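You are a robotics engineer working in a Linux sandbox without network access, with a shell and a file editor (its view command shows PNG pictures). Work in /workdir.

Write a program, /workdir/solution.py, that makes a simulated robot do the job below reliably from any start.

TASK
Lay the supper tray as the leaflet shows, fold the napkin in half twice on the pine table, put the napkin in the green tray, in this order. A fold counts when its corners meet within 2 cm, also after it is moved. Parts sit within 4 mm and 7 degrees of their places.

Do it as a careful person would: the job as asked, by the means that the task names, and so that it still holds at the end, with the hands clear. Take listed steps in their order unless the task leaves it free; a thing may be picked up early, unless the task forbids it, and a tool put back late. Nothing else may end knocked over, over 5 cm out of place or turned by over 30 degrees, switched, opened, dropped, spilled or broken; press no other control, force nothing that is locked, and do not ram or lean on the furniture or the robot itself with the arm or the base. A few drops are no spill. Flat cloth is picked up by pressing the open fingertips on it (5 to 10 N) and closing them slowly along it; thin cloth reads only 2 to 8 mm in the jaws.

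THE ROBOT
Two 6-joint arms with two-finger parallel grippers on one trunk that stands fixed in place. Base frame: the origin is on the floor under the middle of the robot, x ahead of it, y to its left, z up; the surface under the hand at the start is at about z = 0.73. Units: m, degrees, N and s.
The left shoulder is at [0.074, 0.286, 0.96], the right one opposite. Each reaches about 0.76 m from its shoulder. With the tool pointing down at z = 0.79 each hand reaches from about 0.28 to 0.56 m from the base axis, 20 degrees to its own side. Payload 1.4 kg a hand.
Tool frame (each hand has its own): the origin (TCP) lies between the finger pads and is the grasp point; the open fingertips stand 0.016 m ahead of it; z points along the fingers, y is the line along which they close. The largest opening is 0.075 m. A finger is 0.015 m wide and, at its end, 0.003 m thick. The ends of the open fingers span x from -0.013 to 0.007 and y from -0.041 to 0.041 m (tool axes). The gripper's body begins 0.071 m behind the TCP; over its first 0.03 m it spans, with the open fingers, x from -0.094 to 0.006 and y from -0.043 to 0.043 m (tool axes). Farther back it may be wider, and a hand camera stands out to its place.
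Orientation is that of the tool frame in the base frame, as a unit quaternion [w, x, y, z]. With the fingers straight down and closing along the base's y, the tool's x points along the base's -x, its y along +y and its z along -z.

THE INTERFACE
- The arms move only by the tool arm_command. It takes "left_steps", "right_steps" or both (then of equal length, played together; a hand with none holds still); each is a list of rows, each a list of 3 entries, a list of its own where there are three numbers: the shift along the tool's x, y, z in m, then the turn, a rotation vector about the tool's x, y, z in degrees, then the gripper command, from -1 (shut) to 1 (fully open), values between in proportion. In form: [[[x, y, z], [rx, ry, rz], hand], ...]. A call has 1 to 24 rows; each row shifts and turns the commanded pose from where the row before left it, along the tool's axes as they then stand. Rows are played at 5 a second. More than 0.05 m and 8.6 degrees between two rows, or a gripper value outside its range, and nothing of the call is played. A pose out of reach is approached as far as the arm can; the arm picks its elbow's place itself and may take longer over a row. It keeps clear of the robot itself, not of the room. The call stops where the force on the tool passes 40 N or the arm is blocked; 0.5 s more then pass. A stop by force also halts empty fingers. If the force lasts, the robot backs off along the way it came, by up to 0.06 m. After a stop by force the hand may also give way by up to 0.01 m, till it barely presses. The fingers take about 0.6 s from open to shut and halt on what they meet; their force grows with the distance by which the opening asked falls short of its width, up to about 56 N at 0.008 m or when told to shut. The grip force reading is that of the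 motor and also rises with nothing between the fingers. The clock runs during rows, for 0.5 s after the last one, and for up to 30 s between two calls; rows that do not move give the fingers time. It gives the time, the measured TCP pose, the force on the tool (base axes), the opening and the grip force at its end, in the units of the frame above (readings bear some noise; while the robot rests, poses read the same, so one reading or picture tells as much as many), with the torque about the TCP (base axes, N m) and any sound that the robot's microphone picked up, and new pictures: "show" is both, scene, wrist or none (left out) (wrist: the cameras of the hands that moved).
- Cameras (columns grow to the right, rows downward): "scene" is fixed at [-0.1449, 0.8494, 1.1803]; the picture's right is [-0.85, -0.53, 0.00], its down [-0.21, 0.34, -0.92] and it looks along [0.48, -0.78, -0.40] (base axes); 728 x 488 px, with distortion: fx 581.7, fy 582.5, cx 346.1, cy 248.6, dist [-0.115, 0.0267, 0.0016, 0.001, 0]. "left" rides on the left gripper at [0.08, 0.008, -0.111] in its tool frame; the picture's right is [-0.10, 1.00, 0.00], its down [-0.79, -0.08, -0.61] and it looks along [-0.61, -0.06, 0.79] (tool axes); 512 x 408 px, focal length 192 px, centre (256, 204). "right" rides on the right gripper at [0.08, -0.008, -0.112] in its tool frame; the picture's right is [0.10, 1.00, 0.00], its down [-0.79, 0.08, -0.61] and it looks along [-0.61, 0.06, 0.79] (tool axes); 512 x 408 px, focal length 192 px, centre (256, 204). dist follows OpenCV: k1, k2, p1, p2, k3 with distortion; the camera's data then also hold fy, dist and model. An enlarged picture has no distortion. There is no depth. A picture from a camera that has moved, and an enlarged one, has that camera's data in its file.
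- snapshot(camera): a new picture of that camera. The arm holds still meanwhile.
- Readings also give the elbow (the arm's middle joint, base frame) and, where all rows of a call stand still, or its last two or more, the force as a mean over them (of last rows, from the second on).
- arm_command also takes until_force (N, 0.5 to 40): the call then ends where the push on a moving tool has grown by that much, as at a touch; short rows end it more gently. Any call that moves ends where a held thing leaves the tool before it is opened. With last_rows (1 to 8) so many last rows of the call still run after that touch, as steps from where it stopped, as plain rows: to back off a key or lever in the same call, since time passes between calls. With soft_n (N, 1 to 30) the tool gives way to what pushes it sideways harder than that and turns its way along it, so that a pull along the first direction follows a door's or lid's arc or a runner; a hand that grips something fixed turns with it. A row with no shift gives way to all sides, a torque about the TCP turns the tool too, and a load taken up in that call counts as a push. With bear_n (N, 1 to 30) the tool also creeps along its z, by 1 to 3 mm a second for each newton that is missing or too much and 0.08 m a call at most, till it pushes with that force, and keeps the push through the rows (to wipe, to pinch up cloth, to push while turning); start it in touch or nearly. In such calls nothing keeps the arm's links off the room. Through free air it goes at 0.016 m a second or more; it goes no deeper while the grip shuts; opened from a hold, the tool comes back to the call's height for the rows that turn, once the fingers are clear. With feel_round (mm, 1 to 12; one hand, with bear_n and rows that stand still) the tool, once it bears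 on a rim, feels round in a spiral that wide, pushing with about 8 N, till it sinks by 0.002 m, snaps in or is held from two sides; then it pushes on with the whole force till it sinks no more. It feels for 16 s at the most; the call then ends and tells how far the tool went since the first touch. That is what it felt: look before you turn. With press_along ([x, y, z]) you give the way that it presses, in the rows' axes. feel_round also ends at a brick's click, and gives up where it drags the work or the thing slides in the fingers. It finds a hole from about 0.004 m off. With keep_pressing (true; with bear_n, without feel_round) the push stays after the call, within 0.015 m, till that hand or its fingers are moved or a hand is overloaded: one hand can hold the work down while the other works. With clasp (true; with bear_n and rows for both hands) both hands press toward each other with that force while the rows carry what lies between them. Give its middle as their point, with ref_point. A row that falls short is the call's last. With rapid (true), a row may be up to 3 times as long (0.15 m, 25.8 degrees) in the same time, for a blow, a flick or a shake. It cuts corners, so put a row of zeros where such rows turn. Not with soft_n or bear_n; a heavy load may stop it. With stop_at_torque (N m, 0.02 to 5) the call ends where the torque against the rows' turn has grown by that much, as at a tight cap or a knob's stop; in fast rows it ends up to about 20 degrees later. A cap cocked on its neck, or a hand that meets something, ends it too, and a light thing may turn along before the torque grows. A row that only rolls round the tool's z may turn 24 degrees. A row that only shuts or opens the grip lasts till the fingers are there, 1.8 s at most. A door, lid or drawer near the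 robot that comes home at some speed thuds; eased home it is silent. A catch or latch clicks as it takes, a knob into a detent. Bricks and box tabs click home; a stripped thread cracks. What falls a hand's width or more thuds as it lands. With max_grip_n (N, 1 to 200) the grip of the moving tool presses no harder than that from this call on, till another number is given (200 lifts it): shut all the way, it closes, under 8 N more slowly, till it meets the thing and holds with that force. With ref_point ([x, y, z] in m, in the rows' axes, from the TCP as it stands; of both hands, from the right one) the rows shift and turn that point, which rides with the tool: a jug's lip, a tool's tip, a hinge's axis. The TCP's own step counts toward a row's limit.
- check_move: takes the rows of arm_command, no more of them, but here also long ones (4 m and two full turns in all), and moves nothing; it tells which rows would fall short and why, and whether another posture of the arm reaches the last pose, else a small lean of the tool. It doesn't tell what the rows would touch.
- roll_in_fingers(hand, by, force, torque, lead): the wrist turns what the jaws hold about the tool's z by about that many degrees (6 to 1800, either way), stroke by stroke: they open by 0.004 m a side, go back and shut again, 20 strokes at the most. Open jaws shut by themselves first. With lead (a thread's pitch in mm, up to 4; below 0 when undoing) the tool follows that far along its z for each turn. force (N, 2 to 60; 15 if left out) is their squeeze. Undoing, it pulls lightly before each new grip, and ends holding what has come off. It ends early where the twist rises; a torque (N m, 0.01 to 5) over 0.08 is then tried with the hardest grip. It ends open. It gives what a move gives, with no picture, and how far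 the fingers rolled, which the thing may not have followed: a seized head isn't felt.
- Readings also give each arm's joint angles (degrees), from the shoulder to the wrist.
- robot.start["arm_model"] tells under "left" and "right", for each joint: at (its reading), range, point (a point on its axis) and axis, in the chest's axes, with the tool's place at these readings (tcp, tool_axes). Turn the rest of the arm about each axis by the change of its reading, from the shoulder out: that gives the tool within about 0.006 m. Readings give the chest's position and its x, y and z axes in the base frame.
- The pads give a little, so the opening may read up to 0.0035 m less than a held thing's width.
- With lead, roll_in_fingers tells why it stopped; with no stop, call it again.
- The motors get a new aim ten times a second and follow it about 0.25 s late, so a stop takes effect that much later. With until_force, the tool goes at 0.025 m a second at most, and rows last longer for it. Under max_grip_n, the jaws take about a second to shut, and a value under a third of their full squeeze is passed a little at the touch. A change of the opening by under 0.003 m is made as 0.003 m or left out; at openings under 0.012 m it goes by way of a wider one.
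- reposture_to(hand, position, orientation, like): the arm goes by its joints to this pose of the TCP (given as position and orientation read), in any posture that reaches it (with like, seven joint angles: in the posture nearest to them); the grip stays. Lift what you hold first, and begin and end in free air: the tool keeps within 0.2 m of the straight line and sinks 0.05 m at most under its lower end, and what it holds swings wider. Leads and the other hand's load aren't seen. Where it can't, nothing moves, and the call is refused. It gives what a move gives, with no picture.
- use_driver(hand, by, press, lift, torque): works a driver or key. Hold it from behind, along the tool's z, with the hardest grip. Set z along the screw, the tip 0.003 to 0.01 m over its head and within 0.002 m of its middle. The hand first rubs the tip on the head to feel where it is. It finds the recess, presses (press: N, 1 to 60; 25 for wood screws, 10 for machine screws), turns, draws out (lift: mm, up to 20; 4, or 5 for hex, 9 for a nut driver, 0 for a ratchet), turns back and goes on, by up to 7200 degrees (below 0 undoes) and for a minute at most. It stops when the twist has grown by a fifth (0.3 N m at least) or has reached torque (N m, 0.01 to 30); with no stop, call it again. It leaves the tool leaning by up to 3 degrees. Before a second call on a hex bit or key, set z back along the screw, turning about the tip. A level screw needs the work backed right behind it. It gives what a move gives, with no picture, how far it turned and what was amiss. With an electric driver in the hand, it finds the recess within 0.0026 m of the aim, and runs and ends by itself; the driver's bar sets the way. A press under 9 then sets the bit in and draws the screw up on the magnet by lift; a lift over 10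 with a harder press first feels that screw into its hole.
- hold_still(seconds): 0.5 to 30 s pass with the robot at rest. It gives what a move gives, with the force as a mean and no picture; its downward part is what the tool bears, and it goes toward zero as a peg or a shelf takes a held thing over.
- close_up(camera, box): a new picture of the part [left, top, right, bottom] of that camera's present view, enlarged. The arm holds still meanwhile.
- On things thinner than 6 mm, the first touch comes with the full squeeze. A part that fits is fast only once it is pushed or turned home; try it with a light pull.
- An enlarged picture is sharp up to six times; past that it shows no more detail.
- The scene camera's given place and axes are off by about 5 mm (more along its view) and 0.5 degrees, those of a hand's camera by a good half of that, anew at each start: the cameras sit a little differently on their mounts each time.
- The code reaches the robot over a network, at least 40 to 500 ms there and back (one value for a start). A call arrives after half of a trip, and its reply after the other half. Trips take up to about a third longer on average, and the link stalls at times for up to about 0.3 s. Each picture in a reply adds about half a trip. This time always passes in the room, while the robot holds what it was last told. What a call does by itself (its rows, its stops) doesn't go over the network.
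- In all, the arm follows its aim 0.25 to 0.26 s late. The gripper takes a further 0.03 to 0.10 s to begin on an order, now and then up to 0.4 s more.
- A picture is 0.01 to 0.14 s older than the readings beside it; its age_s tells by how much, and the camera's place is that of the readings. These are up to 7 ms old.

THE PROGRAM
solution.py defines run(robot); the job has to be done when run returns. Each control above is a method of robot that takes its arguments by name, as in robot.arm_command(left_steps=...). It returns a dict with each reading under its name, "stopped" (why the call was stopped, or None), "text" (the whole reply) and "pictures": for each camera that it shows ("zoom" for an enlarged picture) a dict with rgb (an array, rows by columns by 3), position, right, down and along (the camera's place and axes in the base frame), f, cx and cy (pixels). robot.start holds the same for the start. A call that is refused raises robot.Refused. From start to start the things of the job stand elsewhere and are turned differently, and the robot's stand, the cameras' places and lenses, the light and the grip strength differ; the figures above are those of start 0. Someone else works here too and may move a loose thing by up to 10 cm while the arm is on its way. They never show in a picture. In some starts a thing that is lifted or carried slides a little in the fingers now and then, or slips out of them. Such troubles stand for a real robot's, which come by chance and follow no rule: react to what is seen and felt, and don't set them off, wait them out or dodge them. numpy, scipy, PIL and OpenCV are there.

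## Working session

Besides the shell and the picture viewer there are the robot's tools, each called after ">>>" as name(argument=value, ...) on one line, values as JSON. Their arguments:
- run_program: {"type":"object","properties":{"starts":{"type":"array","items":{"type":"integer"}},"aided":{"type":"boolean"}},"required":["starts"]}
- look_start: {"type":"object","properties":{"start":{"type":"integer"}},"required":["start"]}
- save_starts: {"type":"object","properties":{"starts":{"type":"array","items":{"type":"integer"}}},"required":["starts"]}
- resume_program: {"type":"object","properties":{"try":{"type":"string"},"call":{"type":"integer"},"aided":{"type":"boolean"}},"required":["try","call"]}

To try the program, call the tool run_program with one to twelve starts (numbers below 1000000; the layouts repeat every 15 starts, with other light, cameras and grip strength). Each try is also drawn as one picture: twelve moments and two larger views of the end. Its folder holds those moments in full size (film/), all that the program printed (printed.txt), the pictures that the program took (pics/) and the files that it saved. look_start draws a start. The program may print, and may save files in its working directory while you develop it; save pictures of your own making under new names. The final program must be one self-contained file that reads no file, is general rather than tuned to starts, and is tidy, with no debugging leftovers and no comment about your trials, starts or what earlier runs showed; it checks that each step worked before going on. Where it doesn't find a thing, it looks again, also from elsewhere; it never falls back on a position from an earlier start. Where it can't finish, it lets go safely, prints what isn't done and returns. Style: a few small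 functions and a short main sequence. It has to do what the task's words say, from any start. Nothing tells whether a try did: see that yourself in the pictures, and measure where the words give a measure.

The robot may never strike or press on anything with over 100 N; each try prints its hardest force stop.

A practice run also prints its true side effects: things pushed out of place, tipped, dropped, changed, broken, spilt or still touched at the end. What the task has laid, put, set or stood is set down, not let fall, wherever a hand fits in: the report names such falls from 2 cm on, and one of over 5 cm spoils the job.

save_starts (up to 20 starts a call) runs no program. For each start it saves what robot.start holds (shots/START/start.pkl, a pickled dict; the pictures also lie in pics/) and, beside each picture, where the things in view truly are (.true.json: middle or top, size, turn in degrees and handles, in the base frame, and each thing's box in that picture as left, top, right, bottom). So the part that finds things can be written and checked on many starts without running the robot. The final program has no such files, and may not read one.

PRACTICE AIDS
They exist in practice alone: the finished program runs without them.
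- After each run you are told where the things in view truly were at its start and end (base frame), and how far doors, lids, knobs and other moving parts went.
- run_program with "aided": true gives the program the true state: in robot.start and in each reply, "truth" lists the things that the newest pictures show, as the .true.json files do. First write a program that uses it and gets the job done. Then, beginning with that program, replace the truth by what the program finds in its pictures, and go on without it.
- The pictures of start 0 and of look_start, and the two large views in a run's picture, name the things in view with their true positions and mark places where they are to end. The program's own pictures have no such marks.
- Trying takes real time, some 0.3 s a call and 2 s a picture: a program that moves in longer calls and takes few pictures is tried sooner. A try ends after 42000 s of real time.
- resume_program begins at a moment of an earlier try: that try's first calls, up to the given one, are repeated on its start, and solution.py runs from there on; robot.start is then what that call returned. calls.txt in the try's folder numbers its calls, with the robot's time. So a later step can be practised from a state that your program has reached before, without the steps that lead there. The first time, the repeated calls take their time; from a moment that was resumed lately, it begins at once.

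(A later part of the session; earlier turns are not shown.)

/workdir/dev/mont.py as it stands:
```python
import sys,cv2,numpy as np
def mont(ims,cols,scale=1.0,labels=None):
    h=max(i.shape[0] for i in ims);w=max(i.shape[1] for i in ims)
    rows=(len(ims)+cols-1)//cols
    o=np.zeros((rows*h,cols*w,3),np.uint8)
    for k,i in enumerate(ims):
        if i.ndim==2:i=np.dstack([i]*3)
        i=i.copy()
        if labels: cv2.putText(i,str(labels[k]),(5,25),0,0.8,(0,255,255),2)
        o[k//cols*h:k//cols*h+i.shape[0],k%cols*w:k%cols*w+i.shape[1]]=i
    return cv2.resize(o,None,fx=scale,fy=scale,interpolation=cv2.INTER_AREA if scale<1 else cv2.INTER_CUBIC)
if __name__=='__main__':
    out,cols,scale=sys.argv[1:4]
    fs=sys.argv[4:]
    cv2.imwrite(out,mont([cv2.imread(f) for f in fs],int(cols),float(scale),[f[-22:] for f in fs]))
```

```bash
cd /workdir/src; cat a_base.py c_seeing.py d_moving.py
```

```text
"""Lay the supper tray, fold the napkin twice and put it in the green tray.

The arms' readings are several degrees off, so each picture of a known thing
also refines a model of each arm's errors. All poses are 4 x 4 matrices in the
base frame, and are true poses unless they are called readings.
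"""
import contextlib
import functools
import itertools
from collections import namedtuple

import cv2
import numpy as np
from scipy import ndimage, signal
from scipy.spatial.transform import Rotation

TABLE = 0.73
HANDS = ("left", "right")
WIDE = 0.075    # largest opening of the jaws
TIP = 0.016     # how far the fingertips stand ahead of the TCP
STRETCHED = np.radians(25)    # with less bend in its elbow an arm no longer follows well
AHEAD, LEFT, UP = np.eye(3)


class Failed(Exception):
    """A step of the job could not be done."""


# ---------------------------------------------------------------- geometry

def unit(v):
    return v / np.maximum(np.linalg.norm(v, axis=-1, keepdims=True), 1e-12)


def turn(rotvec):
    return cv2.Rodrigues(np.array(rotvec, float))[0]


def turn_of(rotation):
    return Rotation.from_matrix(rotation).as_rotvec()


def pose(position=(0, 0, 0), rotation=np.eye(3)):
    result = np.eye(4)
    result[:3, :3], result[:3, 3] = rotation, position
    return result


def flat_pose(x, y, z=TABLE, yaw=0.0):
    return pose((x, y, z), turn(UP * np.radians(yaw)))


def yaw_of(direction):
    return np.degrees(np.arctan2(direction[1], direction[0]))


def level(frame):
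    return flat_pose(*frame[:3, 3], yaw_of(frame[:3, 0]))


def lean_of(frame):
    return np.degrees(np.arccos(np.clip(frame[2, 2], -1, 1)))


def apply(frame, points):
    return np.asarray(points) @ frame[:3, :3].T + frame[:3, 3]


def shifted(frame, by):
    return pose(frame[:3, 3] + by, frame[:3, :3])


def difference(a, b):
    """The shift and the turn, in base axes, that lead from pose a to pose b."""
    return np.r_[b[:3, 3] - a[:3, 3], turn_of(b[:3, :3] @ a[:3, :3].T)]


def advanced(frame, by):
    return pose(frame[:3, 3] + by[:3], turn(by[3:]) @ frame[:3, :3])


def pointing(yaw, tilt=0.0, roll=0.0):
    """Tool axes with the fingers leaning from straight down: by tilt toward yaw, by roll to the left of it."""
    return Rotation.from_euler("ZXY", [yaw, roll, 180 - tilt], degrees=True).as_matrix()


def tips_at(point, rotation):
    return pose(point - TIP * rotation[:, 2], rotation)


def finger_at(point, rotation, side, opening):
    """The tool's pose when the tip of the finger on that side is at the point."""
    return tips_at(point - rotation[:, 1] * np.sign(rotation[:, 1] @ side) * opening / 2, rotation)


def leaned(rotation, toward, degrees):
    return turn(np.cross(toward, UP) * np.radians(degrees)) @ rotation


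def circle(radius, count=48):
    angles = np.linspace(0, 2 * np.pi, count, endpoint=False)
    return radius * np.c_[np.cos(angles), np.sin(angles), np.zeros(count)]


class Chain:
    """Kinematics of one arm; joint angles are in radians."""

    def __init__(self, model, chest):
        self.used = [j for j, axis in enumerate(model["axis"]) if any(axis)]
        self.axes = unit(np.array(model["axis"])[self.used])
        self.points = np.array(model["point"])[self.used] + chest
        self.home = np.radians(model["at"])[self.used]
        self.limits = np.radians(model["range"])[self.used]
        self.tool = pose(model["tcp"] + chest, turn(turn_of(np.transpose(model["tool_axes"]))))

    def forward(self, joints):
        """The tool's pose and its Jacobian."""
        frame, axes, points = np.eye(4), [], []
        for axis, point, angle in zip(self.axes, self.points, joints - self.home):
            axes.append(frame[:3, :3] @ axis)
            points.append(apply(frame, point))
            rotation = turn(axis * angle)
            frame = frame @ pose(point - rotation @ point, rotation)
        frame = frame @ self.tool
        return frame, np.c_[np.cross(axes, frame[:3, 3] - points), axes].T

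    def inverse(self, target, joints):
        """Joint angles that come nearest to the target, and the distance left over."""
        for _ in range(25):
            frame, jacobian = self.forward(joints)
            error = difference(frame, target)
            if np.abs(error).max() < 2e-5:
                break
            step = jacobian.T @ np.linalg.solve(jacobian @ jacobian.T + 1e-5 * np.eye(6), error)
            joints = joints + step * min(1.0, 0.5 / np.abs(step).max())
            joints[2] = max(joints[2], STRETCHED - 0.15)
        return joints, np.linalg.norm(error)


class Estimate:
    """A Kalman filter over named groups of unknowns."""

    def __init__(self):
        self.mean, self.cov, self.slots = np.zeros(0), np.zeros((0, 0)), {}

    def reset(self, name, mean, sigma):
        if name not in self.slots:
            self.slots[name] = len(self.mean) + np.arange(len(sigma))
            self.mean = np.pad(self.mean, (0, len(sigma)))
            self.cov = np.pad(self.cov, (0, len(sigma)))
        self.fade(name, 0.0, sigma)
        self.mean[self.slots[name]] = mean

    def fade(self, name, kept, sigma):
        """Keep only a share of a group, and add new uncertainty to it."""
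        slot = self.slots[name]
        self.mean[slot] *= kept
        self.cov[slot] *= kept
        self.cov[:, slot] *= kept
        self.cov[slot, slot] += np.square(sigma)

    def get(self, name, mean=None):
        return (self.mean if mean is None else mean)[self.slots[name]]

    def put(self, name, frame, sigma):
        self.reset(name, np.r_[frame[:3, 3], turn_of(frame[:3, :3])], sigma)

    def where(self, name, mean=None):
        values = self.get(name, mean)
        return pose(values[:3], turn(values[3:]))

    def solve(self, residuals, names, mean, outlier):
        """A robust Gauss-Newton step from mean; the result is not yet taken over."""
        errors = residuals(mean)
        jacobian = np.zeros((len(errors), len(mean)))
        for i in np.concatenate([self.slots[name] for name in names]):
            nudged = mean.copy()
            nudged[i] += 1e-6
            jacobian[:, i] = (residuals(nudged) - errors) / 1e-6
        prior, step = np.linalg.inv(self.cov), np.zeros(len(mean))
        for scale in outlier * np.array([4, 2, 1, 1, 1]):
            weighted = jacobian.T / (1 + ((errors + jacobian @ step) / scale) ** 2) ** 2
            cov = np.linalg.inv(prior + weighted @ jacobian)
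            step = cov @ (prior @ (self.mean - mean) - weighted @ errors)
        return mean + step, (cov + cov.T) / 2

    def update(self, residuals, names, outlier):
        self.mean, self.cov = self.solve(residuals, names, self.mean, outlier)


# ---------------------------------------------------------------- seeing

class Arm:
    """One arm with the estimate of its errors."""

    # Joint offsets, shift of the base, shift of the tool, shift and turn of the camera.
    SIGMA = np.r_[np.radians([0.5, 1, 1, 4, 3, 4]), [0.02] * 3, [0.006] * 3, [0.003] * 3, [0.005] * 3]
    # What those leave unexplained; it changes as the joints move.
    SLACK = np.array([0.0012] * 3 + [0.004] * 3)

    def __init__(self, robot, hand, estimate):
        start = robot.start
        self.robot, self.hand, self.estimate, self.slack = robot, hand, estimate, hand + " slack"
        self.chain = Chain(start["arm_model"][hand], np.array(start["chest position"]))
        self.joints, self.side = self.chain.home, 1 if hand == "left" else -1
        estimate.reset(hand, 0.0, self.SIGMA)
        estimate.reset(self.slack, 0.0, self.SLACK)
        self.read(start)
        self.aim, self.asked, self.load = self.reading, self.opening, 0.0
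        self.mount = np.linalg.inv(self.reading) @ camera_reading(start["pictures"][hand])
        self.gains = colour_gains(start["pictures"][hand]["rgb"])
        self.anchor()

    def anchor(self):
        """Take in that the fingertips lie within some millimetres of their reading."""
        def residuals(mean):
            return (self.tool(mean=mean) - self.reading)[:3, 3] / 0.007
        self.estimate.update(residuals, [self.hand], 9)

    def read(self, reply):
        w, x, y, z = reply[self.hand + "_orientation"]
        self.opening = reply[self.hand + "_opening"]
        self.force = np.array(reply.get(self.hand + "_mean force", reply[self.hand + "_force"]))
        self.follow(pose(reply[self.hand + "_position"], Rotation.from_quat([x, y, z, w]).as_matrix()))

    def follow(self, reading):
        joints = self.chain.inverse(reading, self.joints)[0]
        kept = np.exp(-np.linalg.norm(joints - self.joints))
        self.estimate.fade(self.slack, kept, self.SLACK * np.sqrt(1 - kept ** 2))
        self.reading, self.joints = reading, joints

    def tool(self, joints=None, mean=None):
        errors, slack = self.estimate.get(self.hand, mean), self.estimate.get(self.slack, mean)
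        frame = self.chain.forward((self.joints if joints is None else joints) + errors[:6])[0]
        return pose(apply(frame, errors[9:12]) + errors[6:9] + slack[:3], turn(slack[3:]) @ frame[:3, :3])

    def camera_in_tool(self, mean=None):
        errors = self.estimate.get(self.hand, mean)
        return pose(self.mount[:3, 3] + errors[12:15], turn(errors[15:]) @ self.mount[:3, :3])

    def joints_for(self, target):
        """The joint readings at which the tool truly has this pose, and the distance left over."""
        errors, slack = self.estimate.get(self.hand), self.estimate.get(self.slack)
        rotation = turn(-slack[3:]) @ target[:3, :3]
        position = target[:3, 3] - slack[:3] - errors[6:9] - rotation @ errors[9:12]
        joints, miss = self.chain.inverse(pose(position, rotation), self.chain.home)
        return joints - errors[:6], miss

    def reading_for(self, target):
        joints = self.joints_for(target)[0]
        return self.chain.forward(joints)[0] @ np.linalg.inv(self.tool(joints)) @ target

    def bend(self, joints):
        """The elbow's angle, less a margin for how far the wrist truly lies from where it reads."""
        shift = np.r_[self.estimate.get(self.hand)[6:9], 0, 0, 0]
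        change = np.linalg.pinv(self.chain.forward(joints)[1])[2] @ shift
        return joints[2] + min(0.75 * change, -0.5 * change)

    def room(self, target):
        """Degrees left to the nearest joint limit, or to a stretched elbow; below 0 out of reach."""
        joints, miss = self.joints_for(target)
        if miss > 1e-3:
            return -90.0
        low, high = self.chain.limits.T
        return np.degrees(min(*(joints - low), *(high - joints), 2 * (self.bend(joints) - STRETCHED)))

    def nearer(self, target, by):
        return shifted(target, by * unit((self.chain.points[0] - target[:3, 3]) * (1, 1, 0)))

    def check_reach(self, target):
        if self.room(target) < 0 and self.room(self.nearer(target, 0.012)) < 0:
            raise Failed("a pose is out of reach")

    def drawn_in(self, reading):
        """This reading, or one nearer to the shoulder if it would stretch the elbow."""
        for _ in range(20):
            if self.bend(self.chain.inverse(reading, self.joints)[0]) > STRETCHED - 0.02:
                break
            reading = self.nearer(reading, 0.004)
        return reading


def camera_reading(picture):
    axes = np.c_[picture["right"], picture["down"], picture["along"]]
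    return pose(picture["position"], turn(turn_of(axes)))


def hues(rgb):
    """How far each pixel tends to yellow rather than blue, and to red rather than green."""
    r, g, b = np.moveaxis(np.log(rgb + 6), -1, 0)
    return g - b, r - 1.45 * g + 0.45 * b


def colour_gains(rgb):
    """The gains that take a camera's colour cast and dimness out of a picture of the pine table."""
    rgb, gains = cv2.blur(np.float32(rgb), (3, 3)), np.ones(3)
    for _ in range(3):
        warm, tint = hues(rgb * gains)
        woody = (rgb[..., 0] > 45) & (rgb[..., 0] < 250) & (np.abs(tint - PINE_TINT) < 0.17) & (warm > 0.25)
        if woody.mean() > 0.02:
            excess = np.median(warm[woody]) - PINE_WARMTH
            gains *= np.exp([PINE_TINT - np.median(tint[woody]) - 0.45 * excess, 0, excess])
            gains *= max(1, PINE_LIGHT / np.median(rgb[woody, 1])) / gains[1]
    return np.float32(gains)


class View:
    """A picture from a hand's camera. It is to be used before that hand moves on."""

    def __init__(self, arm, picture):
        arm.follow(camera_reading(picture) @ np.linalg.inv(arm.mount))
        self.arm, self.f, self.centre = arm, picture["f"], np.array([picture["cx"], picture["cy"]]) - 0.5
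        self.rgb = cv2.GaussianBlur(picture["rgb"] * arm.gains, (0, 0), 0.7)

    def camera(self, mean=None):
        return self.arm.tool(mean=mean) @ self.arm.camera_in_tool(mean)

    def pixels(self, points, camera=None):
        local = apply(np.linalg.inv(self.camera() if camera is None else camera), points)
        return self.f * local[..., :2] / np.maximum(local[..., 2:], 1e-3) + self.centre

    def on_plane(self, pixels, z):
        camera = self.camera()
        rays = np.c_[(pixels - self.centre) / self.f, np.ones(len(pixels))] @ camera[:3, :3].T
        return camera[:3, 3] + rays * (z - camera[2, 3]) / np.minimum(rays[:, 2:], -1e-3)

    def open_pixels(self):
        """1 where the hand's own gripper doesn't hide the room."""
        mask = np.ones(self.rgb.shape[:2], np.float32)
        for piece in gripper_pieces(self.arm.opening):
            outline = cv2.convexHull(np.int32(self.pixels(piece, self.arm.camera_in_tool()).round()))
            cv2.fillConvexPoly(mask, outline, 0)
            cv2.polylines(mask, [outline], True, 0, int(self.f / 50))
        return mask

    def colours(self):
        """Masks of the colours that tell the things apart."""
        warm, tint = hues(self.rgb)
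        lit = self.rgb.max(axis=2) > 30
        woody = lit & (np.abs(tint) < 0.13) & (warm > 0.25)
        wood = np.median(warm[woody]) if woody.mean() > 0.05 else PINE_WARMTH
        blue = ndimage.binary_opening(lit & (warm < wood - 0.52) & (tint < -0.16))
        return {
            "red": lit & (tint > 0.25),
            "brown": (tint > 0.14) & (warm > 0.1),
            "green": lit & (tint < -0.16) & (warm > -0.04),
            "blue": blue,
            "cloth": lit & (warm < wood - 0.45) & (self.rgb[..., 2] > 1.18 * self.rgb[..., 0]),
            "navy": (warm < wood - 0.48) & ~ndimage.binary_dilation(blue, iterations=4),
            "wood": woody & (warm > wood - 0.14),
            "white": (np.abs(tint) < 0.1) & (warm > -0.1) & (warm < wood - 0.2) & (self.rgb[..., 1] > 70),
        }


def sample(image, pixels):
    pixels = np.float32(np.clip(pixels, -9999, 9999))
    return cv2.remap(np.float32(image), pixels[..., 0], pixels[..., 1], cv2.INTER_LINEAR)


def find_edge(view, edge, camera, reach, clear):
    """Search across an edge for its step in colour: its points in view, their pixels, normals, success.

    The camera's pose is given in the frame of the thing.
    """
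    points, directions, shown = edge.seen_from(camera)
    pixels, rows = view.pixels(points, camera), np.arange(len(points))
    along = unit(view.pixels(points + 1e-4 * directions, camera) - pixels)
    normals = along[:, ::-1] * [-1, 1]
    scale = view.f / np.linalg.norm(points - camera[:3, 3], axis=1)
    offsets = np.outer(np.maximum(reach * scale, 2.5), np.linspace(-1.25, 1.25, 51))
    lines = pixels[:, None] + offsets[..., None] * normals[:, None]
    profile = np.mean([sample(view.rgb, lines + aside * along[:, None]) for aside in (-1.5, 0, 1.5)], axis=0)
    spacing = np.median(offsets[:, 1] - offsets[:, 0])
    blur = max(1.0, 0.8 / spacing)
    drop = -ndimage.gaussian_filter1d(CONTRAST[edge.colour](*np.moveaxis(profile, -1, 0)), blur, order=1)
    drop *= 2.5 * blur / (profile.mean(axis=(1, 2))[:, None] + 20)
    merit = drop * np.exp(-np.linspace(-1, 1, 51) ** 2)
    peaks = (merit == ndimage.maximum_filter1d(merit, 5)) & (drop > 0.04)
    best = 5 + np.argmax((merit * peaks)[:, 5:-5], axis=1)
    found = peaks[rows, best]
    free = sample(clear, lines) > 0.99
    seen = free[:, 20:31].all(axis=1) & shown
    found &= free[rows, best - 4] & free[rows, best + 4]
    return [a[seen] for a in (points, lines[rows, best], normals / np.hypot(1, 0.0008 * scale)[:, None], found)]


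def unhidden(view, name):
    """1 where neither the gripper nor a vessel hides this thing."""
    estimate, clear = view.arm.estimate, view.open_pixels()

    def distance(thing):
        return np.linalg.norm(estimate.get(thing)[:2] - view.camera()[:2, 3])

    for other in VESSELS.keys() & estimate.slots.keys() - {name}:
        outline = view.pixels(apply(estimate.where(other), BODIES[other]))
        if np.abs(outline).max() < 1e4 and (name not in VESSELS or distance(other) < distance(name) + 0.03):
            cv2.fillConvexPoly(clear, cv2.convexHull(np.int32(outline)), 0)
    return clear


def fit(view, name, reach=0.005, least=0.55, mean=None, edges=None):
    """Lay a thing's edges on the picture; if enough of them match, update its pose and the arm's errors."""
    estimate, clear = view.arm.estimate, unhidden(view, name)
    mean = estimate.mean if mean is None else mean

    def residuals(values):
        expected = view.pixels(apply(estimate.where(name, values), points[found]), view.camera(values))
        return np.sum((expected - pixels[found]) * normals[found], axis=1)

    for width in [*np.geomspace(reach, 0.0015, 2 + int(reach / 0.004)), 0.0015]:
        camera = np.linalg.inv(estimate.where(name, mean)) @ view.camera(mean)
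        parts = [find_edge(view, edge, camera, width, clear) for edge in edges or EDGES[name]]
        points, pixels, normals, found = map(np.concatenate, zip(*parts))
        if found.sum() < 12:
            return False
        mean, cov = estimate.solve(residuals, [view.arm.hand, view.arm.slack, name], mean, max(0.8, width / 0.003))
    matched = np.sum(np.abs(residuals(mean)) < 1.0)
    TRACE("fit", view, name, mean, points, pixels, found, matched, residuals(mean))  # DEV
    if matched < max(12, least * len(found)):
        return False
    estimate.mean, estimate.cov = mean, cov
    return True


def fit_fingers(view):
    """Correct the camera's place on the hand by where the ends of the open fingers show."""
    arm = view.arm
    ends = [(FINGER_END + [0, arm.opening / 2, 0]) * [1, side, 1] for side in (1, -1)]
    slopes = np.gradient(cv2.GaussianBlur(np.log(view.rgb + 10), (0, 0), view.f / 400), axis=(1, 0))
    shifts = np.array(list(itertools.product(np.linspace(-0.07, 0.07, 85) * view.f, repeat=2)))
    seen = []
    for end in ends:
        corners = view.pixels(end, arm.camera_in_tool())
        outline = np.concatenate([np.linspace(a, b, count, endpoint=False)
                                  for a, b, count in zip(corners, corners[1:], (24, 4, 12, 12))])
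        along, lines = unit(np.diff(outline, axis=0)), outline[:-1] + shifts[:, None]
        step = sample(slopes[0], lines) * along[:, 1:] - sample(slopes[1], lines) * along[:, :1]
        seen.append(corners[2] + shifts[np.sqrt(np.linalg.norm(step, axis=2)).sum(axis=1).argmax()])

    def residuals(mean):
        expected = view.pixels([end[2] for end in ends], arm.camera_in_tool(mean))
        return np.ravel(expected - seen) / (0.003 * view.f)

    arm.estimate.update(residuals, [arm.hand], 6)
    TRACE("fingers", np.round(residuals(arm.estimate.mean), 1))  # DEV


# The table seen from above, as a grid of cells.
CELL = 0.002
GRID = np.stack(np.meshgrid(np.arange(0.1, 0.9, CELL), np.arange(-0.7, 0.6, CELL), indexing="ij"), axis=-1)


def from_above(view, z=TABLE):
    """The colour masks laid on the level plane at z; under "seen", where the view reaches."""
    pixels = view.pixels(np.dstack([GRID, np.full(GRID.shape[:2], z)]))
    seen = sample(view.open_pixels(), pixels) > 0.99
    masks = {name: seen & (sample(mask, pixels) > 0.5) for name, mask in view.colours().items()}
    masks["cloth"] &= sample(cv2.erode(unhidden(view, "napkin"), None), pixels) > 0.99
    return {"seen": seen, "rgb": sample(view.rgb, pixels), **masks}


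def stencil(outlines, yaw, margin):
    """Grid masks of some convex outlines turned by yaw, and of a band round them."""
    size = int((np.linalg.norm(np.concatenate(outlines), axis=1).max() + margin) / CELL) + 2
    inside = np.zeros((2 * size + 1, 2 * size + 1), np.uint8)
    for outline in outlines:
        cells = outline[:, :2] @ flat_pose(0, 0, 0, yaw)[:2, :2].T / CELL + size
        cv2.fillConvexPoly(inside, np.int32(cells[:, ::-1].round()), 1)
    distance = cv2.distanceTransform(1 - inside, cv2.DIST_L2, 3) * CELL
    return np.float32(inside), np.float32((distance > 0.4 * margin) & (distance < margin))


def best_match(mask, around, seen, outlines, yaws=(0,), margin=0.02):
    """Where the outlines are filled by one mask and surrounded by the other: (score, x, y, yaw)."""
    def share(image, kernel):
        total, visible = (cv2.filter2D(np.float32(a), -1, kernel, borderType=cv2.BORDER_CONSTANT)
                          for a in (image & seen, seen))
        return total / np.maximum(visible, 0.6 * kernel.sum())

    matches = []
    for yaw in yaws:
        inside, band = stencil(outlines, yaw, margin)
        score = share(mask, inside) * share(around, band)
        score = cv2.GaussianBlur(score, (0, 0), 2)
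        cell = np.unravel_index(score.argmax(), score.shape)
        matches.append((score[cell], *GRID[cell], yaw))
    return max(matches)


# ---------------------------------------------------------------- moving

PLAY = np.radians(0.45)    # how far a joint at rest may lag behind its command


def row(begin, end, opening):
    step = np.linalg.inv(begin) @ end
    return [step[:3, 3].tolist(), np.degrees(turn_of(step[:3, :3])).tolist(),
            float(np.clip(2 * opening / WIDE - 1, -1, 1))]


def allowed(arm, path, opening):
    """Whether the arm can pass through these poses, with a little to spare toward the robot's body."""
    if min(map(arm.room, path)) < 1:
        return False
    readings = [arm.aim] + [arm.reading_for(shifted(target, (-0.005, 0, 0))) for target in path]
    steps = [row(a, b, opening) for a, b in zip(readings, readings[1:])]
    return "fall short" not in arm.robot.check_move(**{arm.hand + "_steps": steps})["text"]


def play(rows, show="none", **options):
    """Send each arm's rows of (reading, opening); the reply to the last call."""
    count = max(map(len, rows.values()))
    for first in range(0, count, 24):
        steps = {}
        for arm, own in rows.items():
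            for reading, arm.asked in own[first:first + 24]:
                reading = arm.drawn_in(reading)
                steps.setdefault(arm.hand + "_steps", []).append(row(arm.aim, reading, arm.asked))
                arm.aim = reading
        reply = arm.robot.arm_command(**steps, show=show if first + 24 >= count else "none", **options)
        reply["stopped"] = reply["stopped"] or next((key for key in reply if "out of reach" in key), None)
        for arm in rows:
            arm.read(reply)
            jacobian = arm.chain.forward(arm.joints)[1]
            lag = np.clip(np.linalg.pinv(jacobian) @ difference(arm.reading, arm.aim), -PLAY, PLAY)
            if reply["stopped"]:
                arm.aim, arm.load = arm.reading, 0.0
            elif not arm.load:
                arm.aim = advanced(arm.reading, jacobian @ lag)
        if reply["stopped"]:
            break
    return reply


def move(paths, step=0.03, opening=None, **options):
    """Lead each arm through its poses, the arms in step with each other; the opening is for the last leg."""
    rows, stations = {arm: [(arm.aim, None)] for arm in paths}, list(zip(*paths.values()))
    for targets in stations:
        for arm, target in zip(paths, targets):
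            arm.check_reach(target)
        legs = {arm: (rows[arm][-1][0], difference(rows[arm][-1][0], arm.reading_for(target)))
                for arm, target in zip(paths, targets)}
        count = 1 + int(max(max(np.linalg.norm(way[:3]) / step, np.linalg.norm(way[3:]) / 0.14)
                            for _, way in legs.values()))
        for arm, (begin, way) in legs.items():
            jaws = opening if opening is not None and targets is stations[-1] else arm.asked
            rows[arm] += [(advanced(begin, way * (i + 1) / count), jaws) for i in range(count)]
    settling = 3 if "show" in options else 0    # a picture is older than its readings
    reply = play({arm: own[1:] + settling * own[-1:] for arm, own in rows.items()}, **options)
    if reply["stopped"] and "until_force" not in options:
        raise Failed(f"a move was stopped: {reply['stopped']}")
    return reply


def grip(arms, opening, count=1, **options):
    return play({arm: [(arm.aim, value) for value in np.linspace(arm.asked, opening, count + 1)[1:]]
                 for arm in arms}, **options)


def holding(arm):
    return arm.asked < 0.001 < arm.opening


def steer(targets):
    """A short move, reckoned from where the hands have got to, which makes up for the joints' friction."""
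    errors = {arm: difference(arm.tool(), target) for arm, target in targets.items()}
    count = 1 + int(max(np.linalg.norm(error * [1, 1, 1, 0.1, 0.1, 0.1]) for error in errors.values()) / 0.007)
    reply = play({arm: [(advanced(arm.aim, error * (i + 1) / count), arm.asked) for i in range(count)]
                  for arm, error in errors.items()})
    TRACE("steer", *[np.round(difference(t, a.tool())[:3] * 1e3, 1) for a, t in targets.items()])  # DEV
    if reply["stopped"]:
        raise Failed(f"a move was stopped: {reply['stopped']}")


def glance(arm, around=None):
    """A new picture from this hand: all of its view, or enlarged to just hold the points."""
    if around is None:
        return View(arm, arm.robot.snapshot(camera=arm.hand)["pictures"][arm.hand])
    lens = arm.robot.start["pictures"][arm.hand]
    size = np.array(lens["rgb"].shape[1::-1])
    local = apply(np.linalg.inv(arm.tool() @ arm.camera_in_tool()), around)
    pixels = lens["f"] * local[:, :2] / np.maximum(local[:, 2:], 1e-3) + [lens["cx"], lens["cy"]]
    low = np.clip(pixels.min(axis=0), 0, size - 64)
    box = np.r_[low, np.clip(pixels.max(axis=0), low + 64, size)]
    return View(arm, arm.robot.close_up(camera=arm.hand, box=[int(v) for v in box])["pictures"]["zoom"])
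```

```bash
cd /workdir/src; cat g_laying.py f_finding.py; cd ../dev; python3 nap.py 079 | grep 'Trying\|Not done\|=='
```

```text
# ---------------------------------------------------------------- laying the tray

def holds(name):
    """Ways to hold a thing, as the tilt and the tool's pose in the thing's frame."""
    if name in STICKS:
        return [(tilt, tips_at(np.array([0, -0.017, -0.002]), pointing(90, tilt))) for tilt in (0, -10, 10)]
    vessel, tilts = VESSELS[name], (0, 10, 20, 30, 35, 40, 45, 50)
    if 2 * vessel.radius < WIDE:
        return [(tilt, pose((-0.002, 0, 0.7 * vessel.height + 0.006), pointing(0, tilt))) for tilt in tilts]
    return [(tilt, tips_at(np.array([0.0002 * tilt - 0.005, side * (vessel.radius - 0.005), vessel.height - 0.015]),
                           pointing(0, tilt, -11 * side))) for side in (1, -1) for tilt in tilts]


def plan_grip(arm, name, opening):
    """The tool's poses, in the thing's frame, to take it where it is and to put it on its place."""
    estimate, plans = arm.estimate, []
    # A vessel may be turned about its upright; a chopstick rolls about its length to suit the jaws.
    angles = np.arange(-135, 136, 15) if name in VESSELS else np.arange(0, 41, 5)
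    spins = [pose(rotation=turn(np.radians(angle) * np.eye(3)[2 if name in VESSELS else 1])) for angle in angles]
    ends = level(estimate.where(name)), place_of(estimate, name)
    hands = hand_points(opening), hand_points(OPENINGS[name][2])

    def cost(tool, hand):
        gap = clearance(estimate, apply(tool, hand), name)
        room = min(arm.room(tool), arm.room(shifted(tool, HOVER * UP))) if gap > 0.003 else -1
        return 0.01 / min(gap, 0.02) + 8 / min(room, 35) if room > 2 else np.inf

    @functools.cache
    def free(end, spin, hold):
        tool = ends[end] @ spins[spin] @ holds(name)[hold][1]
        return allowed(arm, [shifted(tool, (-0.003, 0, HOVER)), tool], opening)

    turning = np.abs(np.subtract.outer(angles, angles)) / 300 if name in VESSELS else np.add.outer(angles, angles) / 30
    for k, (tilt, hold) in enumerate(holds(name)):
        costs = np.add.outer(*([cost(end @ spin @ hold, hand) for spin in spins] for end, hand in zip(ends, hands)))
        plans += [(costs[i, j] + turning[i, j] + abs(tilt) / 50, i, j, k)
                  for i, j in np.argwhere(np.isfinite(costs)) if abs(angles[i] - angles[j]) < 170]
    for _, i, j, k in sorted(plans):
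        if free(0, i, k) and free(1, j, k):
            TRACE("plan", name, round(_, 2), "tilt", holds(name)[k][0], "spins", angles[i], angles[j])  # DEV
            return spins[i] @ holds(name)[k][1], spins[j] @ holds(name)[k][1]
    raise Failed(f"the {name} can't be reached")


def pick_up(arm, name, hold, opening):
    """Close in on a thing, looking once more just before the fingers reach it, and take it; the hold it got."""
    estimate = arm.estimate

    def above(height):
        return shifted(level(estimate.where(name)) @ hold, height * UP)

    travel(arm, above(HOVER), opening)
    look(arm)
    for heights in ([0.03], [0.012, 0.0]):
        if not measure(arm, name, level(estimate.where(name)), 0.55):    # part of a rim may not stand out
            raise Failed(f"the {name} is no longer there")
        for height in heights:
            steer({arm: above(height)})
    TRACE("picture", arm, name)  # DEV
    if np.linalg.norm(difference(arm.tool(), above(0))[:3]) > 0.006:
        raise Failed(f"the fingers did not get round the {name}")
    grip([arm], 0.0, 4, max_grip_n=30)
    if not holding(arm):
        raise Failed(f"the fingers missed the {name}")
    # The shutting jaws bring the thing to their middle.
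    aside = np.linalg.inv(arm.tool())[1] @ above(0)[:, 3]
    return np.linalg.inv(estimate.where(name)) @ arm.tool() @ pose((0, aside, 0))


def set_down(arm, name, hold):
    """Carry a thing to its place, see how it lies in the fingers, and lower it till it all but touches."""
    estimate = arm.estimate
    points = np.r_[hand_points(arm.opening), apply(np.linalg.inv(hold), BODIES[name])]
    path = plan_way(arm, arm.tool(), place_of(estimate, name) @ hold, points, (0.026, 0.045, 0.08), name)
    move({arm: path[:1]}, step=0.008)
    move({arm: path[1:]}, step=0.02)
    for heights in ([0.02, 0.015], [0.011, 0.007, 0.003, 0]):
        view = look(arm)
        if not holding(arm):
            raise Failed(f"the {name} slipped out of the fingers")
        if "tray" not in view.trays and find_tray(view, "tray", False):
            return set_down(arm, name, hold)
        if measure(arm, name, arm.tool() @ np.linalg.inv(hold)):
            hold = np.linalg.inv(estimate.where(name)) @ arm.tool()
        TRACE("error", arm, name)  # DEV
        for height in heights:
            steer({arm: shifted(place_of(estimate, name) @ hold, height * UP)})
    TRACE("picture", arm, name)  # DEV
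    grip([arm], max(OPENINGS[name][2], arm.opening + 0.0033), 2)
    steer({arm: shifted(arm.tool(), HOVER * UP)})


def let_go(arm):
    """Lower what the hand holds till it touches down, open the fingers and raise the hand."""
    if holding(arm):
        for _ in range(3):
            grip([arm], 0.0, 20, bear_n=3)
        grip([arm], min(WIDE, arm.opening + 0.012), 2)
    if arm.tool()[2, 3] < CLEAR:
        play({arm: [(shifted(arm.aim, height * UP), arm.asked) for height in np.linspace(0.01, 0.06, 6)]})


def in_place(estimate, name, within, across=1.0):
    """Whether a thing sits on its place; of a chopstick's offset across its length only that share counts."""
    off = np.linalg.inv(place_of(estimate, name)) @ estimate.where(name)
    TRACE("off", name, np.round(off[:3, 3] * 1e3, 1), round(lean_of(off), 1))  # DEV
    if name in VESSELS:    # a vessel that stands level near its ring stands in it
        return np.linalg.norm(off[:3, 3]) < 0.005 and lean_of(off) < 3.5
    return np.hypot(across * off[0, 3], off[1, 3]) < within and abs(yaw_of(off[:3, 0])) < 4


def lay(arm, name, seen=False):
    """Put a thing on its place, trying again till it is seen to sit there."""
    estimate = arm.estimate
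    for tries in range(7):
        if not seen:
            search(arm, [name])
        if in_place(estimate, name, min(0.003 + 0.0003 * tries, 0.004)):
            return
        beside = name in STICKS and np.linalg.norm(difference(estimate.where(name), place_of(estimate, name))[:3]) < 0.04
        opening = OPENINGS[name][2 if beside else 0]
        try:
            grip([arm], opening, 2)    # how near the hand may come to the robot's body depends on it
            take, put = plan_grip(arm, name, opening)
            set_down(arm, name, put @ np.linalg.inv(take) @ pick_up(arm, name, take, opening))
            look(arm)
            seen = measure(arm, name, place_of(estimate, name))
        except Failed as trouble:
            print(f"Trying the {name} again: {trouble}")
            let_go(arm)
            seen = False
    raise Failed(f"the {name} is not in its place")


def square_sticks(arm):
    """Close the jaws loosely round both chopsticks, as laying the second one pushes the first aside."""
    middle = np.mean([place_of(arm.estimate, name) for name in STICKS], axis=0)
    apart = min(abs(difference(*map(arm.estimate.where, STICKS))[:3] @ middle[:3, 0]), 0.0115)
    grip([arm], 0.034, 2)
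    for roll in range(0, 26, 5):
        target = middle @ tips_at(np.array([0.0006, -0.005, -0.004 - 0.00015 * roll]), pointing(90, 0, roll))
        if allowed(arm, [shifted(target, (-0.003, 0, HOVER)), target], arm.asked):
            travel(arm, shifted(target, 0.03 * UP), arm.asked)
            look(arm)
            for height in (0.012, 0.005, 0, 0, 0):
                steer({arm: shifted(target, height * UP)})
                aside = abs(difference(arm.tool(), target)[:3] @ middle[:3, 0])
                if not height and aside < 0.001:
                    break
            TRACE("NOTE squeeze", round(apart * 1e3, 1), round(aside * 1e3, 1))  # DEV
            grip([arm], apart + 0.0065 + aside, 3)
            TRACE("tips", arm)  # DEV
            grip([arm], 0.03, 2)
            return steer({arm: shifted(target, HOVER * UP)})


def misplaced(arm, within):
    """Look over the tray: the things that are not in their places."""
    estimate = arm.estimate
    travel(arm, estimate.where("tray") @ lookout(0.012, -0.007, 0.18, 25, 0), WIDE)
    look(arm)
    for name in [name for name in PLACES if not measure(arm, name, place_of(estimate, name))]:
        search(arm, [name])
    return [name for name in PLACES if not in_place(estimate, name, within)]


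# ---------------------------------------------------------------- finding a way

HOVER = 0.05
CLEAR = TABLE + 0.11    # a hand at this height passes over all that stands on the table


@functools.cache
def hand_points(opening):
    """Points all over the hand, in the tool's frame."""
    return np.concatenate([np.linspace(a, b, 5) for piece in gripper_pieces(opening) + WRIST
                           for a, b in itertools.combinations(np.array(piece), 2)])


def box_gaps(estimate, points, names):
    """How far each point stays from the nearest of these boxes."""
    gaps = np.ones(len(points))
    for name in estimate.slots.keys() & names:
        local, box = apply(np.linalg.inv(estimate.where(name)), points), BOXES[name]
        beside = (np.abs(local[:, :2] - np.outer(local[:, 2], (box.slope, 0))) - box.half).max(axis=1)
        gaps = np.minimum(gaps, np.maximum(beside, local[:, 2] - box.height))
    return gaps


def clearance(estimate, points, but=None):
    """How far the points stay from the wall, the leaflet and the vessels."""
    gaps = [points[:, 1].min() - estimate.get("wall")[0], box_gaps(estimate, points, ["leaflet"]).min()]
    for name in VESSELS.keys() & estimate.slots.keys() - {but}:
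        x, y, z = (points - estimate.get(name)[:3]).T
        gaps.append(np.maximum(np.hypot(x, y) - VESSELS[name].radius, z - VESSELS[name].height).min())
    return min(gaps)


def plan_way(arm, begin, end, points, heights, load=None):
    """The lowest, and then the straightest, way on which these points of the tool pass the other things."""
    def gap(frame):
        return clearance(arm.estimate, apply(frame, points), load)

    way = (end - begin)[:3, 3]
    halfway = arm.tool((arm.joints_for(begin)[0] + arm.joints_for(end)[0]) / 2)[:3, :3]
    asides = sorted(np.arange(-6, 7) * 0.02, key=abs)
    usable = functools.cache(lambda up: allowed(arm, [shifted(frame, up * UP) for frame in (begin, end)], arm.opening))
    for height, aside, share in itertools.product(heights, asides, (0.5, 0.25, 0.75)):
        if aside and not usable(height):
            continue
        bend = pose(begin[:3, 3] + share * way + aside * unit(np.cross(UP, way)), halfway)
        if load:
            bend[:3, :3] = advanced(begin, share * difference(begin, end))[:3, :3]
        path = [shifted(frame, height * UP) for frame in (begin, bend, end)]
        needed = min(0.012, gap(path[0]) - 0.002, gap(path[2]) - 0.002)
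        if all(gap(advanced(a, part * difference(a, b))) > needed for a, b in zip(path, path[1:])
               for part in np.linspace(0, 1, 9)) and allowed(arm, path, arm.opening):
            TRACE("way", height, share, round(aside, 2), round(needed, 3))  # DEV
            return path
    raise Failed("there is no free way for the hand")


def travel(arm, target, opening):
    """Take the empty hand up, across and down to a pose."""
    begin, end = (shifted(frame, max(0, CLEAR - frame[2, 3]) * UP) for frame in (arm.tool(), target))
    path = plan_way(arm, begin, end, hand_points(max(opening, arm.opening)), (0, -0.02, -0.035))
    move({arm: path + [target] * (not np.allclose(path[-1], target))}, opening=opening)


def overlook(arm, point, distance=0.32):
    """A pose from which the hand's camera has the point in the middle of its free view."""
    yaw = yaw_of(point - arm.chain.points[0])
    sight = arm.mount[:3, 3] + distance * np.array([-0.2, 0, 0.98])
    targets = [pose(point - pointing(yaw, tilt) @ sight, pointing(yaw, tilt)) for tilt in range(-10, 46, 5)]
    return max(targets, key=lambda target: min(arm.room(target), 25))


# ---------------------------------------------------------------- finding the tableware

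# How uncertain the place and the turn of a thing are.
STANDING = [0.02, 0.02, 0.0005, 0.01, 0.01, 1e-4]
PERCHED = [0.01, 0.01, 0.003, 0.08, 0.08, 1e-4]
LYING = [0.02, 0.02, 0.001, 0.015, 1e-4, 0.1]
HELD = [0.003, 0.003, 0.003, 0.03, 0.03, 0.03]
# Places to look at, in the tray's frame.
SEARCHED = [(0.17, 0, 0), (0.29, 0, 0), (0, 0.27, 0), (0, 0.38, 0), (0.2, 0.15, 0), (0, 0.15, 0), (0, 0, 0)]


def place_of(estimate, name):
    return estimate.where("tray") @ pose(PLACES[name])


def within_reach(arm):
    return np.linalg.norm(GRID - arm.chain.points[0, :2], axis=2) < 0.72


def spot_vessel(view, name):
    """The place with the best round rim of the right size and colour."""
    vessel = VESSELS[name]
    masks = from_above(view, TABLE + vessel.height)
    dx, dy = np.gradient(cv2.GaussianBlur(np.log(masks["rgb"] + 10), (0, 0), 0.8), axis=(0, 1))
    grain = np.sum((dx + 1j * dy) ** 2, axis=2) / (np.sum(dx ** 2 + dy ** 2, axis=2) + 0.003) * masks["seen"]
    cells = np.add.outer(np.arange(-30, 31), 1j * np.arange(-30, 31)) * CELL
    ring = np.exp(-((np.abs(cells) - vessel.radius) / CELL) ** 2)
    roundness = signal.fftconvolve(grain, ring * np.exp(-2j * np.angle(cells)) / ring.sum(), "same").real
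    colour, napkin = (cv2.GaussianBlur(np.float32(masks[key]), (0, 0), 0.7 * vessel.radius / CELL)
                      for key in (vessel.colour, "blue"))
    score = roundness * np.minimum(colour / (0.1 if vessel.colour == "navy" else 0.3), 1)
    score *= (napkin < 0.2) & within_reach(view.arm)
    cell = np.unravel_index(score.argmax(), score.shape)
    TRACE("spot", name, round(score[cell], 2), round(colour[cell], 2), GRID[cell])  # DEV
    return flat_pose(*GRID[cell]) if score[cell] > 0.35 else None


def spot_stick(view, name):
    """The pose of the best pale line, other than the one that the other chopstick makes."""
    estimate, height = view.arm.estimate, TABLE + STAND_TOP + STICK_THICK / 2
    masks = from_above(view, height)
    pale = np.log(masks["rgb"].min(axis=2) + 10)
    ridge = masks["seen"] & (cv2.morphologyEx(pale, cv2.MORPH_TOPHAT, np.ones((7, 7))) > 0.16)
    ridge &= within_reach(view.arm) & ~ndimage.binary_closing(masks["blue"], iterations=5)
    for other in set(STICKS) & estimate.slots.keys() - {name}:
        local = np.abs((GRID - estimate.get(other)[:2]) @ estimate.where(other)[:2, :2])
        ridge &= (local[..., 0] > 0.007) | (local[..., 1] > STICK_HALF + 0.01)
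    ground = masks["wood"] | masks["brown"] | masks["red"] | masks["blue"]
    score, x, y, yaw = best_match(ridge, ground, masks["seen"], [rectangle(0.002, STICK_HALF)], range(-50, 51, 2))
    TRACE("spot", name, np.round([score, x, y, yaw], 3))  # DEV
    if score < 0.3:
        return None
    across, along = np.meshgrid(np.arange(-5, 6) * CELL, np.arange(-70, 71) * CELL)
    band = apply(flat_pose(x, y, height, yaw), np.dstack([across, along, 0 * along]))
    ridge, brown, red, seen = (sample(mask, (band[..., 1::-1] - GRID[0, 0, ::-1]) / CELL) > 0.5
                               for mask in (ridge, masks["brown"], masks["red"], masks["seen"]))
    # The thick end is where the line begins; what shows beside the line tells what it lies on.
    end = 8 + np.correlate(ridge[:, 4:7].any(axis=1), np.r_[np.full(8, -2.0), np.ones(24)])[:70].argmax()
    if not seen[end - 4, 5]:
        return None
    rails = brown[end:end + 52].any() and brown[end + 52:end + 105].any()
    support = REST_TOP if red[end:].mean() > 0.2 else STAND_TOP if rails else 0
    end = view.on_plane(view.pixels(band[end, 5:6]), TABLE + support + STICK_THICK / 2)[0]
    return flat_pose(*end, yaw) @ pose((0, STICK_HALF, 0))


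def look(arm, reply=None):
    """The reply's picture, or else a new one; the trays in it tell the arm's present errors."""
    view = View(arm, reply["pictures"][arm.hand]) if reply else glance(arm)
    view.trays = [name for name in TRAYS if fit(view, name, 0.007, 0.45)]
    return view


def measure(arm, name, frame, least=0.77):
    """Find a thing close to where it is expected, in an enlarged picture; in the fingers it may have slid down."""
    estimate = arm.estimate
    view = glance(arm, np.concatenate([apply(frame, BODIES[name] + margin) for margin in circle(0.018, 4)]))
    outlines = STICK_OUTLINES if name in STICKS else [held_edges(name) if holding(arm) else EDGES[name]]
    if holding(arm):
        sigma, guesses = HELD, [(0.004, 0), (0.008, 0), (0.008, -0.01 * UP)]
    elif name in STICKS:
        sigma, guesses = LYING, [(0.006, along * frame[:3, 1]) for along in (0, 0.008, -0.008, 0.016)]
    else:
        on_tray = box_gaps(estimate, frame[None, :3, 3], ["tray"])[0] < 0.02
        sigma, guesses = PERCHED if on_tray else STANDING, [(0.008, 0), (0.004, 0)]
    for (reach, offset), edges in itertools.product(guesses, outlines):
        estimate.put(name, shifted(frame, offset), sigma)
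        if name in VESSELS and fit(view, name, reach, least, edges=edges):
            return True
        if (name in STICKS and fit(view, name, reach, 0.75, edges=edges + 4 * edges[2:3])
                and fit(view, name, 0.002, edges=4 * edges[2:3])):
            return True
    estimate.put(name, frame, sigma)
    return False


def find(view, name):
    """Search the whole view for a piece of tableware; chopsticks side by side on their rests hide each other."""
    arm = view.arm
    frames = [spot_vessel(view, name)] if name in VESSELS else [spot_stick(view, name), place_of(arm.estimate, name)]
    return any(measure(arm, name, frame) for frame in frames if frame is not None)


def search(arm, names):
    """Look where the things were seen last, and then from elsewhere, till they are found."""
    estimate, missing = arm.estimate, list(names)
    tray = estimate.where("tray")
    points = [estimate.get(name)[:3] - 0.04 * LEFT * (name not in VESSELS)
              for name in names + ["stand"] * (names[0] in STICKS) if name in estimate.slots]
    for x, y, _ in points + list(apply(tray, SEARCHED if names[0] in VESSELS else SEARCHED[2:])):
        travel(arm, overlook(arm, np.array([max(x, 0.28), max(y, tray[1, 3] - 0.03), TABLE])), WIDE)
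        view = look(arm)
        missing = [name for name in missing if not find(view, name)]
        if not missing:
            return
    raise Failed(f"the {missing[0]} was not found")


== 290 layout 5
      Trying the tea cup again: the tea cup is no longer there
      Trying the tea cup again: the tea cup can't be reached
      Trying the tea cup again: the tea cup can't be reached
      Trying the tea cup again: the tea cup can't be reached
      Trying the tea cup again: the tea cup can't be reached
      Trying the tea cup again: the tea cup can't be reached
      Trying the tea cup again: the tea cup can't be reached
      Not done: laying the tray, the first fold, the second fold, putting the napkin in the green tray (the tea cup is not in 
== 291 layout 6
      Trying again: the fingers do not hold the napkin's middle line
      Trying again: the fingers do not hold the napkin's middle line
      Trying again: the fingers do not hold the napkin's middle line
      Trying again: the fingers do not hold the napkin's middle line
      Trying again: the napkin does not lie flat under the hands
== 292 layout 7
      Trying the relish dish again: the relish dish is no longer there
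== 294 layout 9
== 295 layout 10
      Trying the second chopstick again: the fingers did not get round the second chopstick
      Trying the first chopstick again: the fingers did not get round the first chopstick
      Trying the first chopstick again: the fingers did not get round the first chopstick
== 296 layout 11
== 299 layout 14
== 304 layout 4
      Trying the tea cup again: the fingers did not get round the tea cup
== 309 layout 9
      Trying again: the napkin does not lie flat under the hands
== 310 layout 10
      Trying again: the fingers do not hold the napkin's middle line
      Trying again: the napkin does not lie flat under the hands
      Trying again: the fingers do not hold the napkin's middle line
      Trying again: the fingers do not hold the napkin's middle line
      Trying again: the napkin does not lie flat under the hands
      Not done: the first fold, the second fold, putting the napkin in the green tray (the napkin does not lie flat under the 
== 319 layout 4
      Trying the tea cup again: the tea cup is no longer there
== 334 layout 4
```

```bash
cd /workdir/dev; cat t95.py; python3 t95.py 079 | head -60; grep -n "side\|napkin\|Trying\|NOTE spread" ../runs/079*/*310*/out.txt 2>/dev/null | head -5; ls ../runs | tail -5; cat off.py | head -60
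```

```text
import glob,re,ast,numpy as np,sys
for g in sys.argv[1:]:
  for d in sorted(glob.glob('/workdir/runs/%s_start*'%g)):
    t=open(d+'/out.txt').read(); s=int(d.split('start')[-1])
    for m in re.finditer(r'napkin gathered (\[\[.*\]\])',t):
        before=re.findall(r'side (?:left|right) (\S+) (\S+)',t[:m.start()])[-2:]
        rest=t[m.end():]; h=re.search(r'HELD (.*)',rest)[1]; p=re.search(r'napkin pinched (\[\[.*\]\])',rest); after=re.findall(r'side (?:left|right) (\S+) (\S+)',rest[p.end():])[:2]
        c=np.array(ast.literal_eval(p[1]))*1e3; g_=np.array(ast.literal_eval(m[1]))*1e3
        nxt=re.search(r'napkin (gathered|FOLD1|smoothed) (\[\[.*\]\])',rest); nxt=nxt or (0,"smoothed",p[1]); f=np.array(ast.literal_eval(nxt[2]))*1e3
        u=(f[1]-f[0])/np.linalg.norm(f[1]-f[0]); R=np.array([[u[1],-u[0]],[u[0],u[1]]])
        res='c2 %s c3 %s'%((R@(f[2]-f[1])[:2]).round().astype(int),(R@(f[3]-f[0])[:2]).round().astype(int)) if nxt[1]=='FOLD1' else 'REJECT'
        L=lambda c:'%d/%d'%(np.linalg.norm(c[1]-c[2]),np.linalg.norm(c[0]-c[3]))
        print(s,'L%d'%(s%15),'len',*[int(b)-int(a) for a,b in before],'g',L(g_),'p',L(c),h.replace(' ',''),'seen',*['%s,%s'%a for a in after],res)
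291 L6 len 323 317 g 285/282 p 267/276 [1.7,1.8][13.8,9.2] seen -60,124 -142,139 REJECT
291 L6 len 319 317 g 277/281 p 269/278 [2.1,1.8][10.4,11.4] seen -60,124 -143,140 REJECT
291 L6 len 312 314 g 275/280 p 271/276 [2.0,1.8][9.0,9.6] seen -63,125 -141,140 REJECT
291 L6 len 317 310 g 288/274 p 264/284 [1.6,1.7][5.4,10.9] seen -45,154 -145,142 REJECT
291 L6 len 315 316 g 286/285 p 281/279 [1.8,1.8][8.0,9.5] seen -59,140 -143,138 c2 [-5  3] c3 [-6  5]
292 L7 len 320 320 g 288/292 p 286/280 [1.8,1.8][9.6,10.5] seen -147,143 -143,139 c2 [-3  6] c3 [-5  7]
294 L9 len 322 320 g 287/297 p 288/281 [1.9,1.5][8.0,13.4] seen -143,143 -145,138 c2 [-8  6] c3 [-5  7]
295 L10 len 318 314 g 286/288 p 280/281 [1.5,1.5][11.9,13.0] seen -61,135 -142,134 c2 [-5  6] c3 [-3 19]
296 L11 len 317 322 g 291/290 p 288/281 [1.7,1.7][10.4,8.7] seen -146,142 -142,138 c2 [-6  6] c3 [-9  6]
299 L14 len 323 320 g 288/289 p 287/282 [1.8,1.8][12.5,11.6] seen -147,144 -145,139 c2 [-5  7] c3 [0 8]
304 L4 len 323 319 g 284/295 p 277/271 [1.9,1.6][10.5,13.0] seen -154,143 -142,141 c2 [0 7] c3 [-3 11]
309 L9 len 324 319 g 286/290 p 281/279 [1.6,1.8][13.0,13.3] seen -146,142 -142,137 c2 [-32  -2] c3 [-5  8]
310 L10 len 313 317 g 287/290 p 284/280 [1.8,1.8][9.9,9.7] seen -86,126 -143,134 REJECT
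310 L10 len 312 310 g 289/279 p 285/277 [1.8,1.8][9.8,8.2] seen -67,129 -141,136 REJECT
310 L10 len 316 312 g 289/280 p 286/277 [1.8,1.8][11.8,16.9] seen -87,127 -144,133 REJECT
319 L4 len 328 316 g 285/288 p 277/280 [1.9,1.9][9.0,6.2] seen -151,143 -144,140 c2 [-12   0] c3 [-9 11]
334 L4 len 325 324 g 283/292 p 280/276 [2.0,1.8][5.4,11.8] seen -150,142 -146,141 c2 [-8  1] c3 [-5  7]
079_start304
079_start309
079_start310
079_start319
079_start334
"""offline helpers: exec the sources, draw fits"""
import glob,pickle,sys,time,json
from mont import mont
SHOWN=[];VERB=[True]
def TRACE(kind,*a):
    if kind=='fit':
        view,name,mean,points,pixels,found,matched,res=a
        TRACE.last=(name,len(found),int(found.sum()),int(matched),round(float(np.median(abs(res))),2))
        if VERB[0]: print('   fit',*TRACE.last)
        if not hasattr(view,'im'): view.im=cv2.resize(np.uint8(np.clip(view.rgb[...,::-1],0,255)),None,fx=2,fy=2,interpolation=cv2.INTER_CUBIC); SHOWN.append(view.im)
        u=view.pixels(apply(view.arm.estimate.where(name,mean),points),view.camera(mean))
        for p,q,f in zip(u,pixels,found):
            cv2.circle(view.im,tuple(np.int32(p*2+1).tolist()),2 if view.f<250 else 5,(255,255,0) if f else (255,0,255),-1)
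            if f: cv2.circle(view.im,tuple(np.int32(q*2+1).tolist()),1,(0,0,255),-1)
    elif VERB[0]: print('  ',kind,*a)
for f in sorted(glob.glob('/workdir/src/*.py')): exec(compile(open(f).read(),f,'exec'))
np.set_printoptions(linewidth=200,suppress=True,precision=4)
A=np.array
def load(run):
    log=pickle.load(open('/workdir/runs/'+run+'/log.pkl','rb'))
    for l in log:
        for p in (l[2].get('pictures') or {}).values():
            if p['rgb'].ndim==1: p['rgb']=cv2.imdecode(p['rgb'],1)
    return log
def arm_str(a):
    e=a.estimate.get(a.hand); return ' '.join(str(np.round(v,1)) for v in(np.degrees(e[:6]),e[6:9]*1e3,e[9:12]*1e3,e[12:15]*1e3,np.degrees(e[15:])))
class Replay:
    class Refused(Exception): pass
    def __init__(s,log): s.log=log; s.i=0; s.start=log[0][2]
    def __getattr__(s,n):
        def f(**k):
            s.i+=1; assert s.log[s.i][0]==n,(s.i,n,s.log[s.i][0]); return s.log[s.i][2]
        return f
def at_call(log,i):
    """arms in the state before call i, then having read its reply"""
    e,st,extra=pickle.loads(log[i][3]); est=Estimate(); r=Replay(log); r.i=i; arms={h:Arm(r,h,est) for h in HANDS}; est.__dict__.update(e)
    for a,d in zip(arms.values(),st):
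        a.__dict__.update(d)
        if a.hand+'_position' in log[i][2]: a.read(log[i][2])
    return arms
def view_at(log,i,h=None):
    arms=at_call(log,i); h=log[i][1].get('camera',h); P=log[i][2]['pictures']
    return View(arms[h],P.get('zoom') or P[h])
def truth_at(log,i):
    T={}
    for l in log[:i+1]:
        st=[t for t in l[2].get('truth') or [] if t['name']=='long chopstick']
        if st: T['sticks']=st
        for t in l[2].get('truth') or []: T[t['name']]=t
    return T
```

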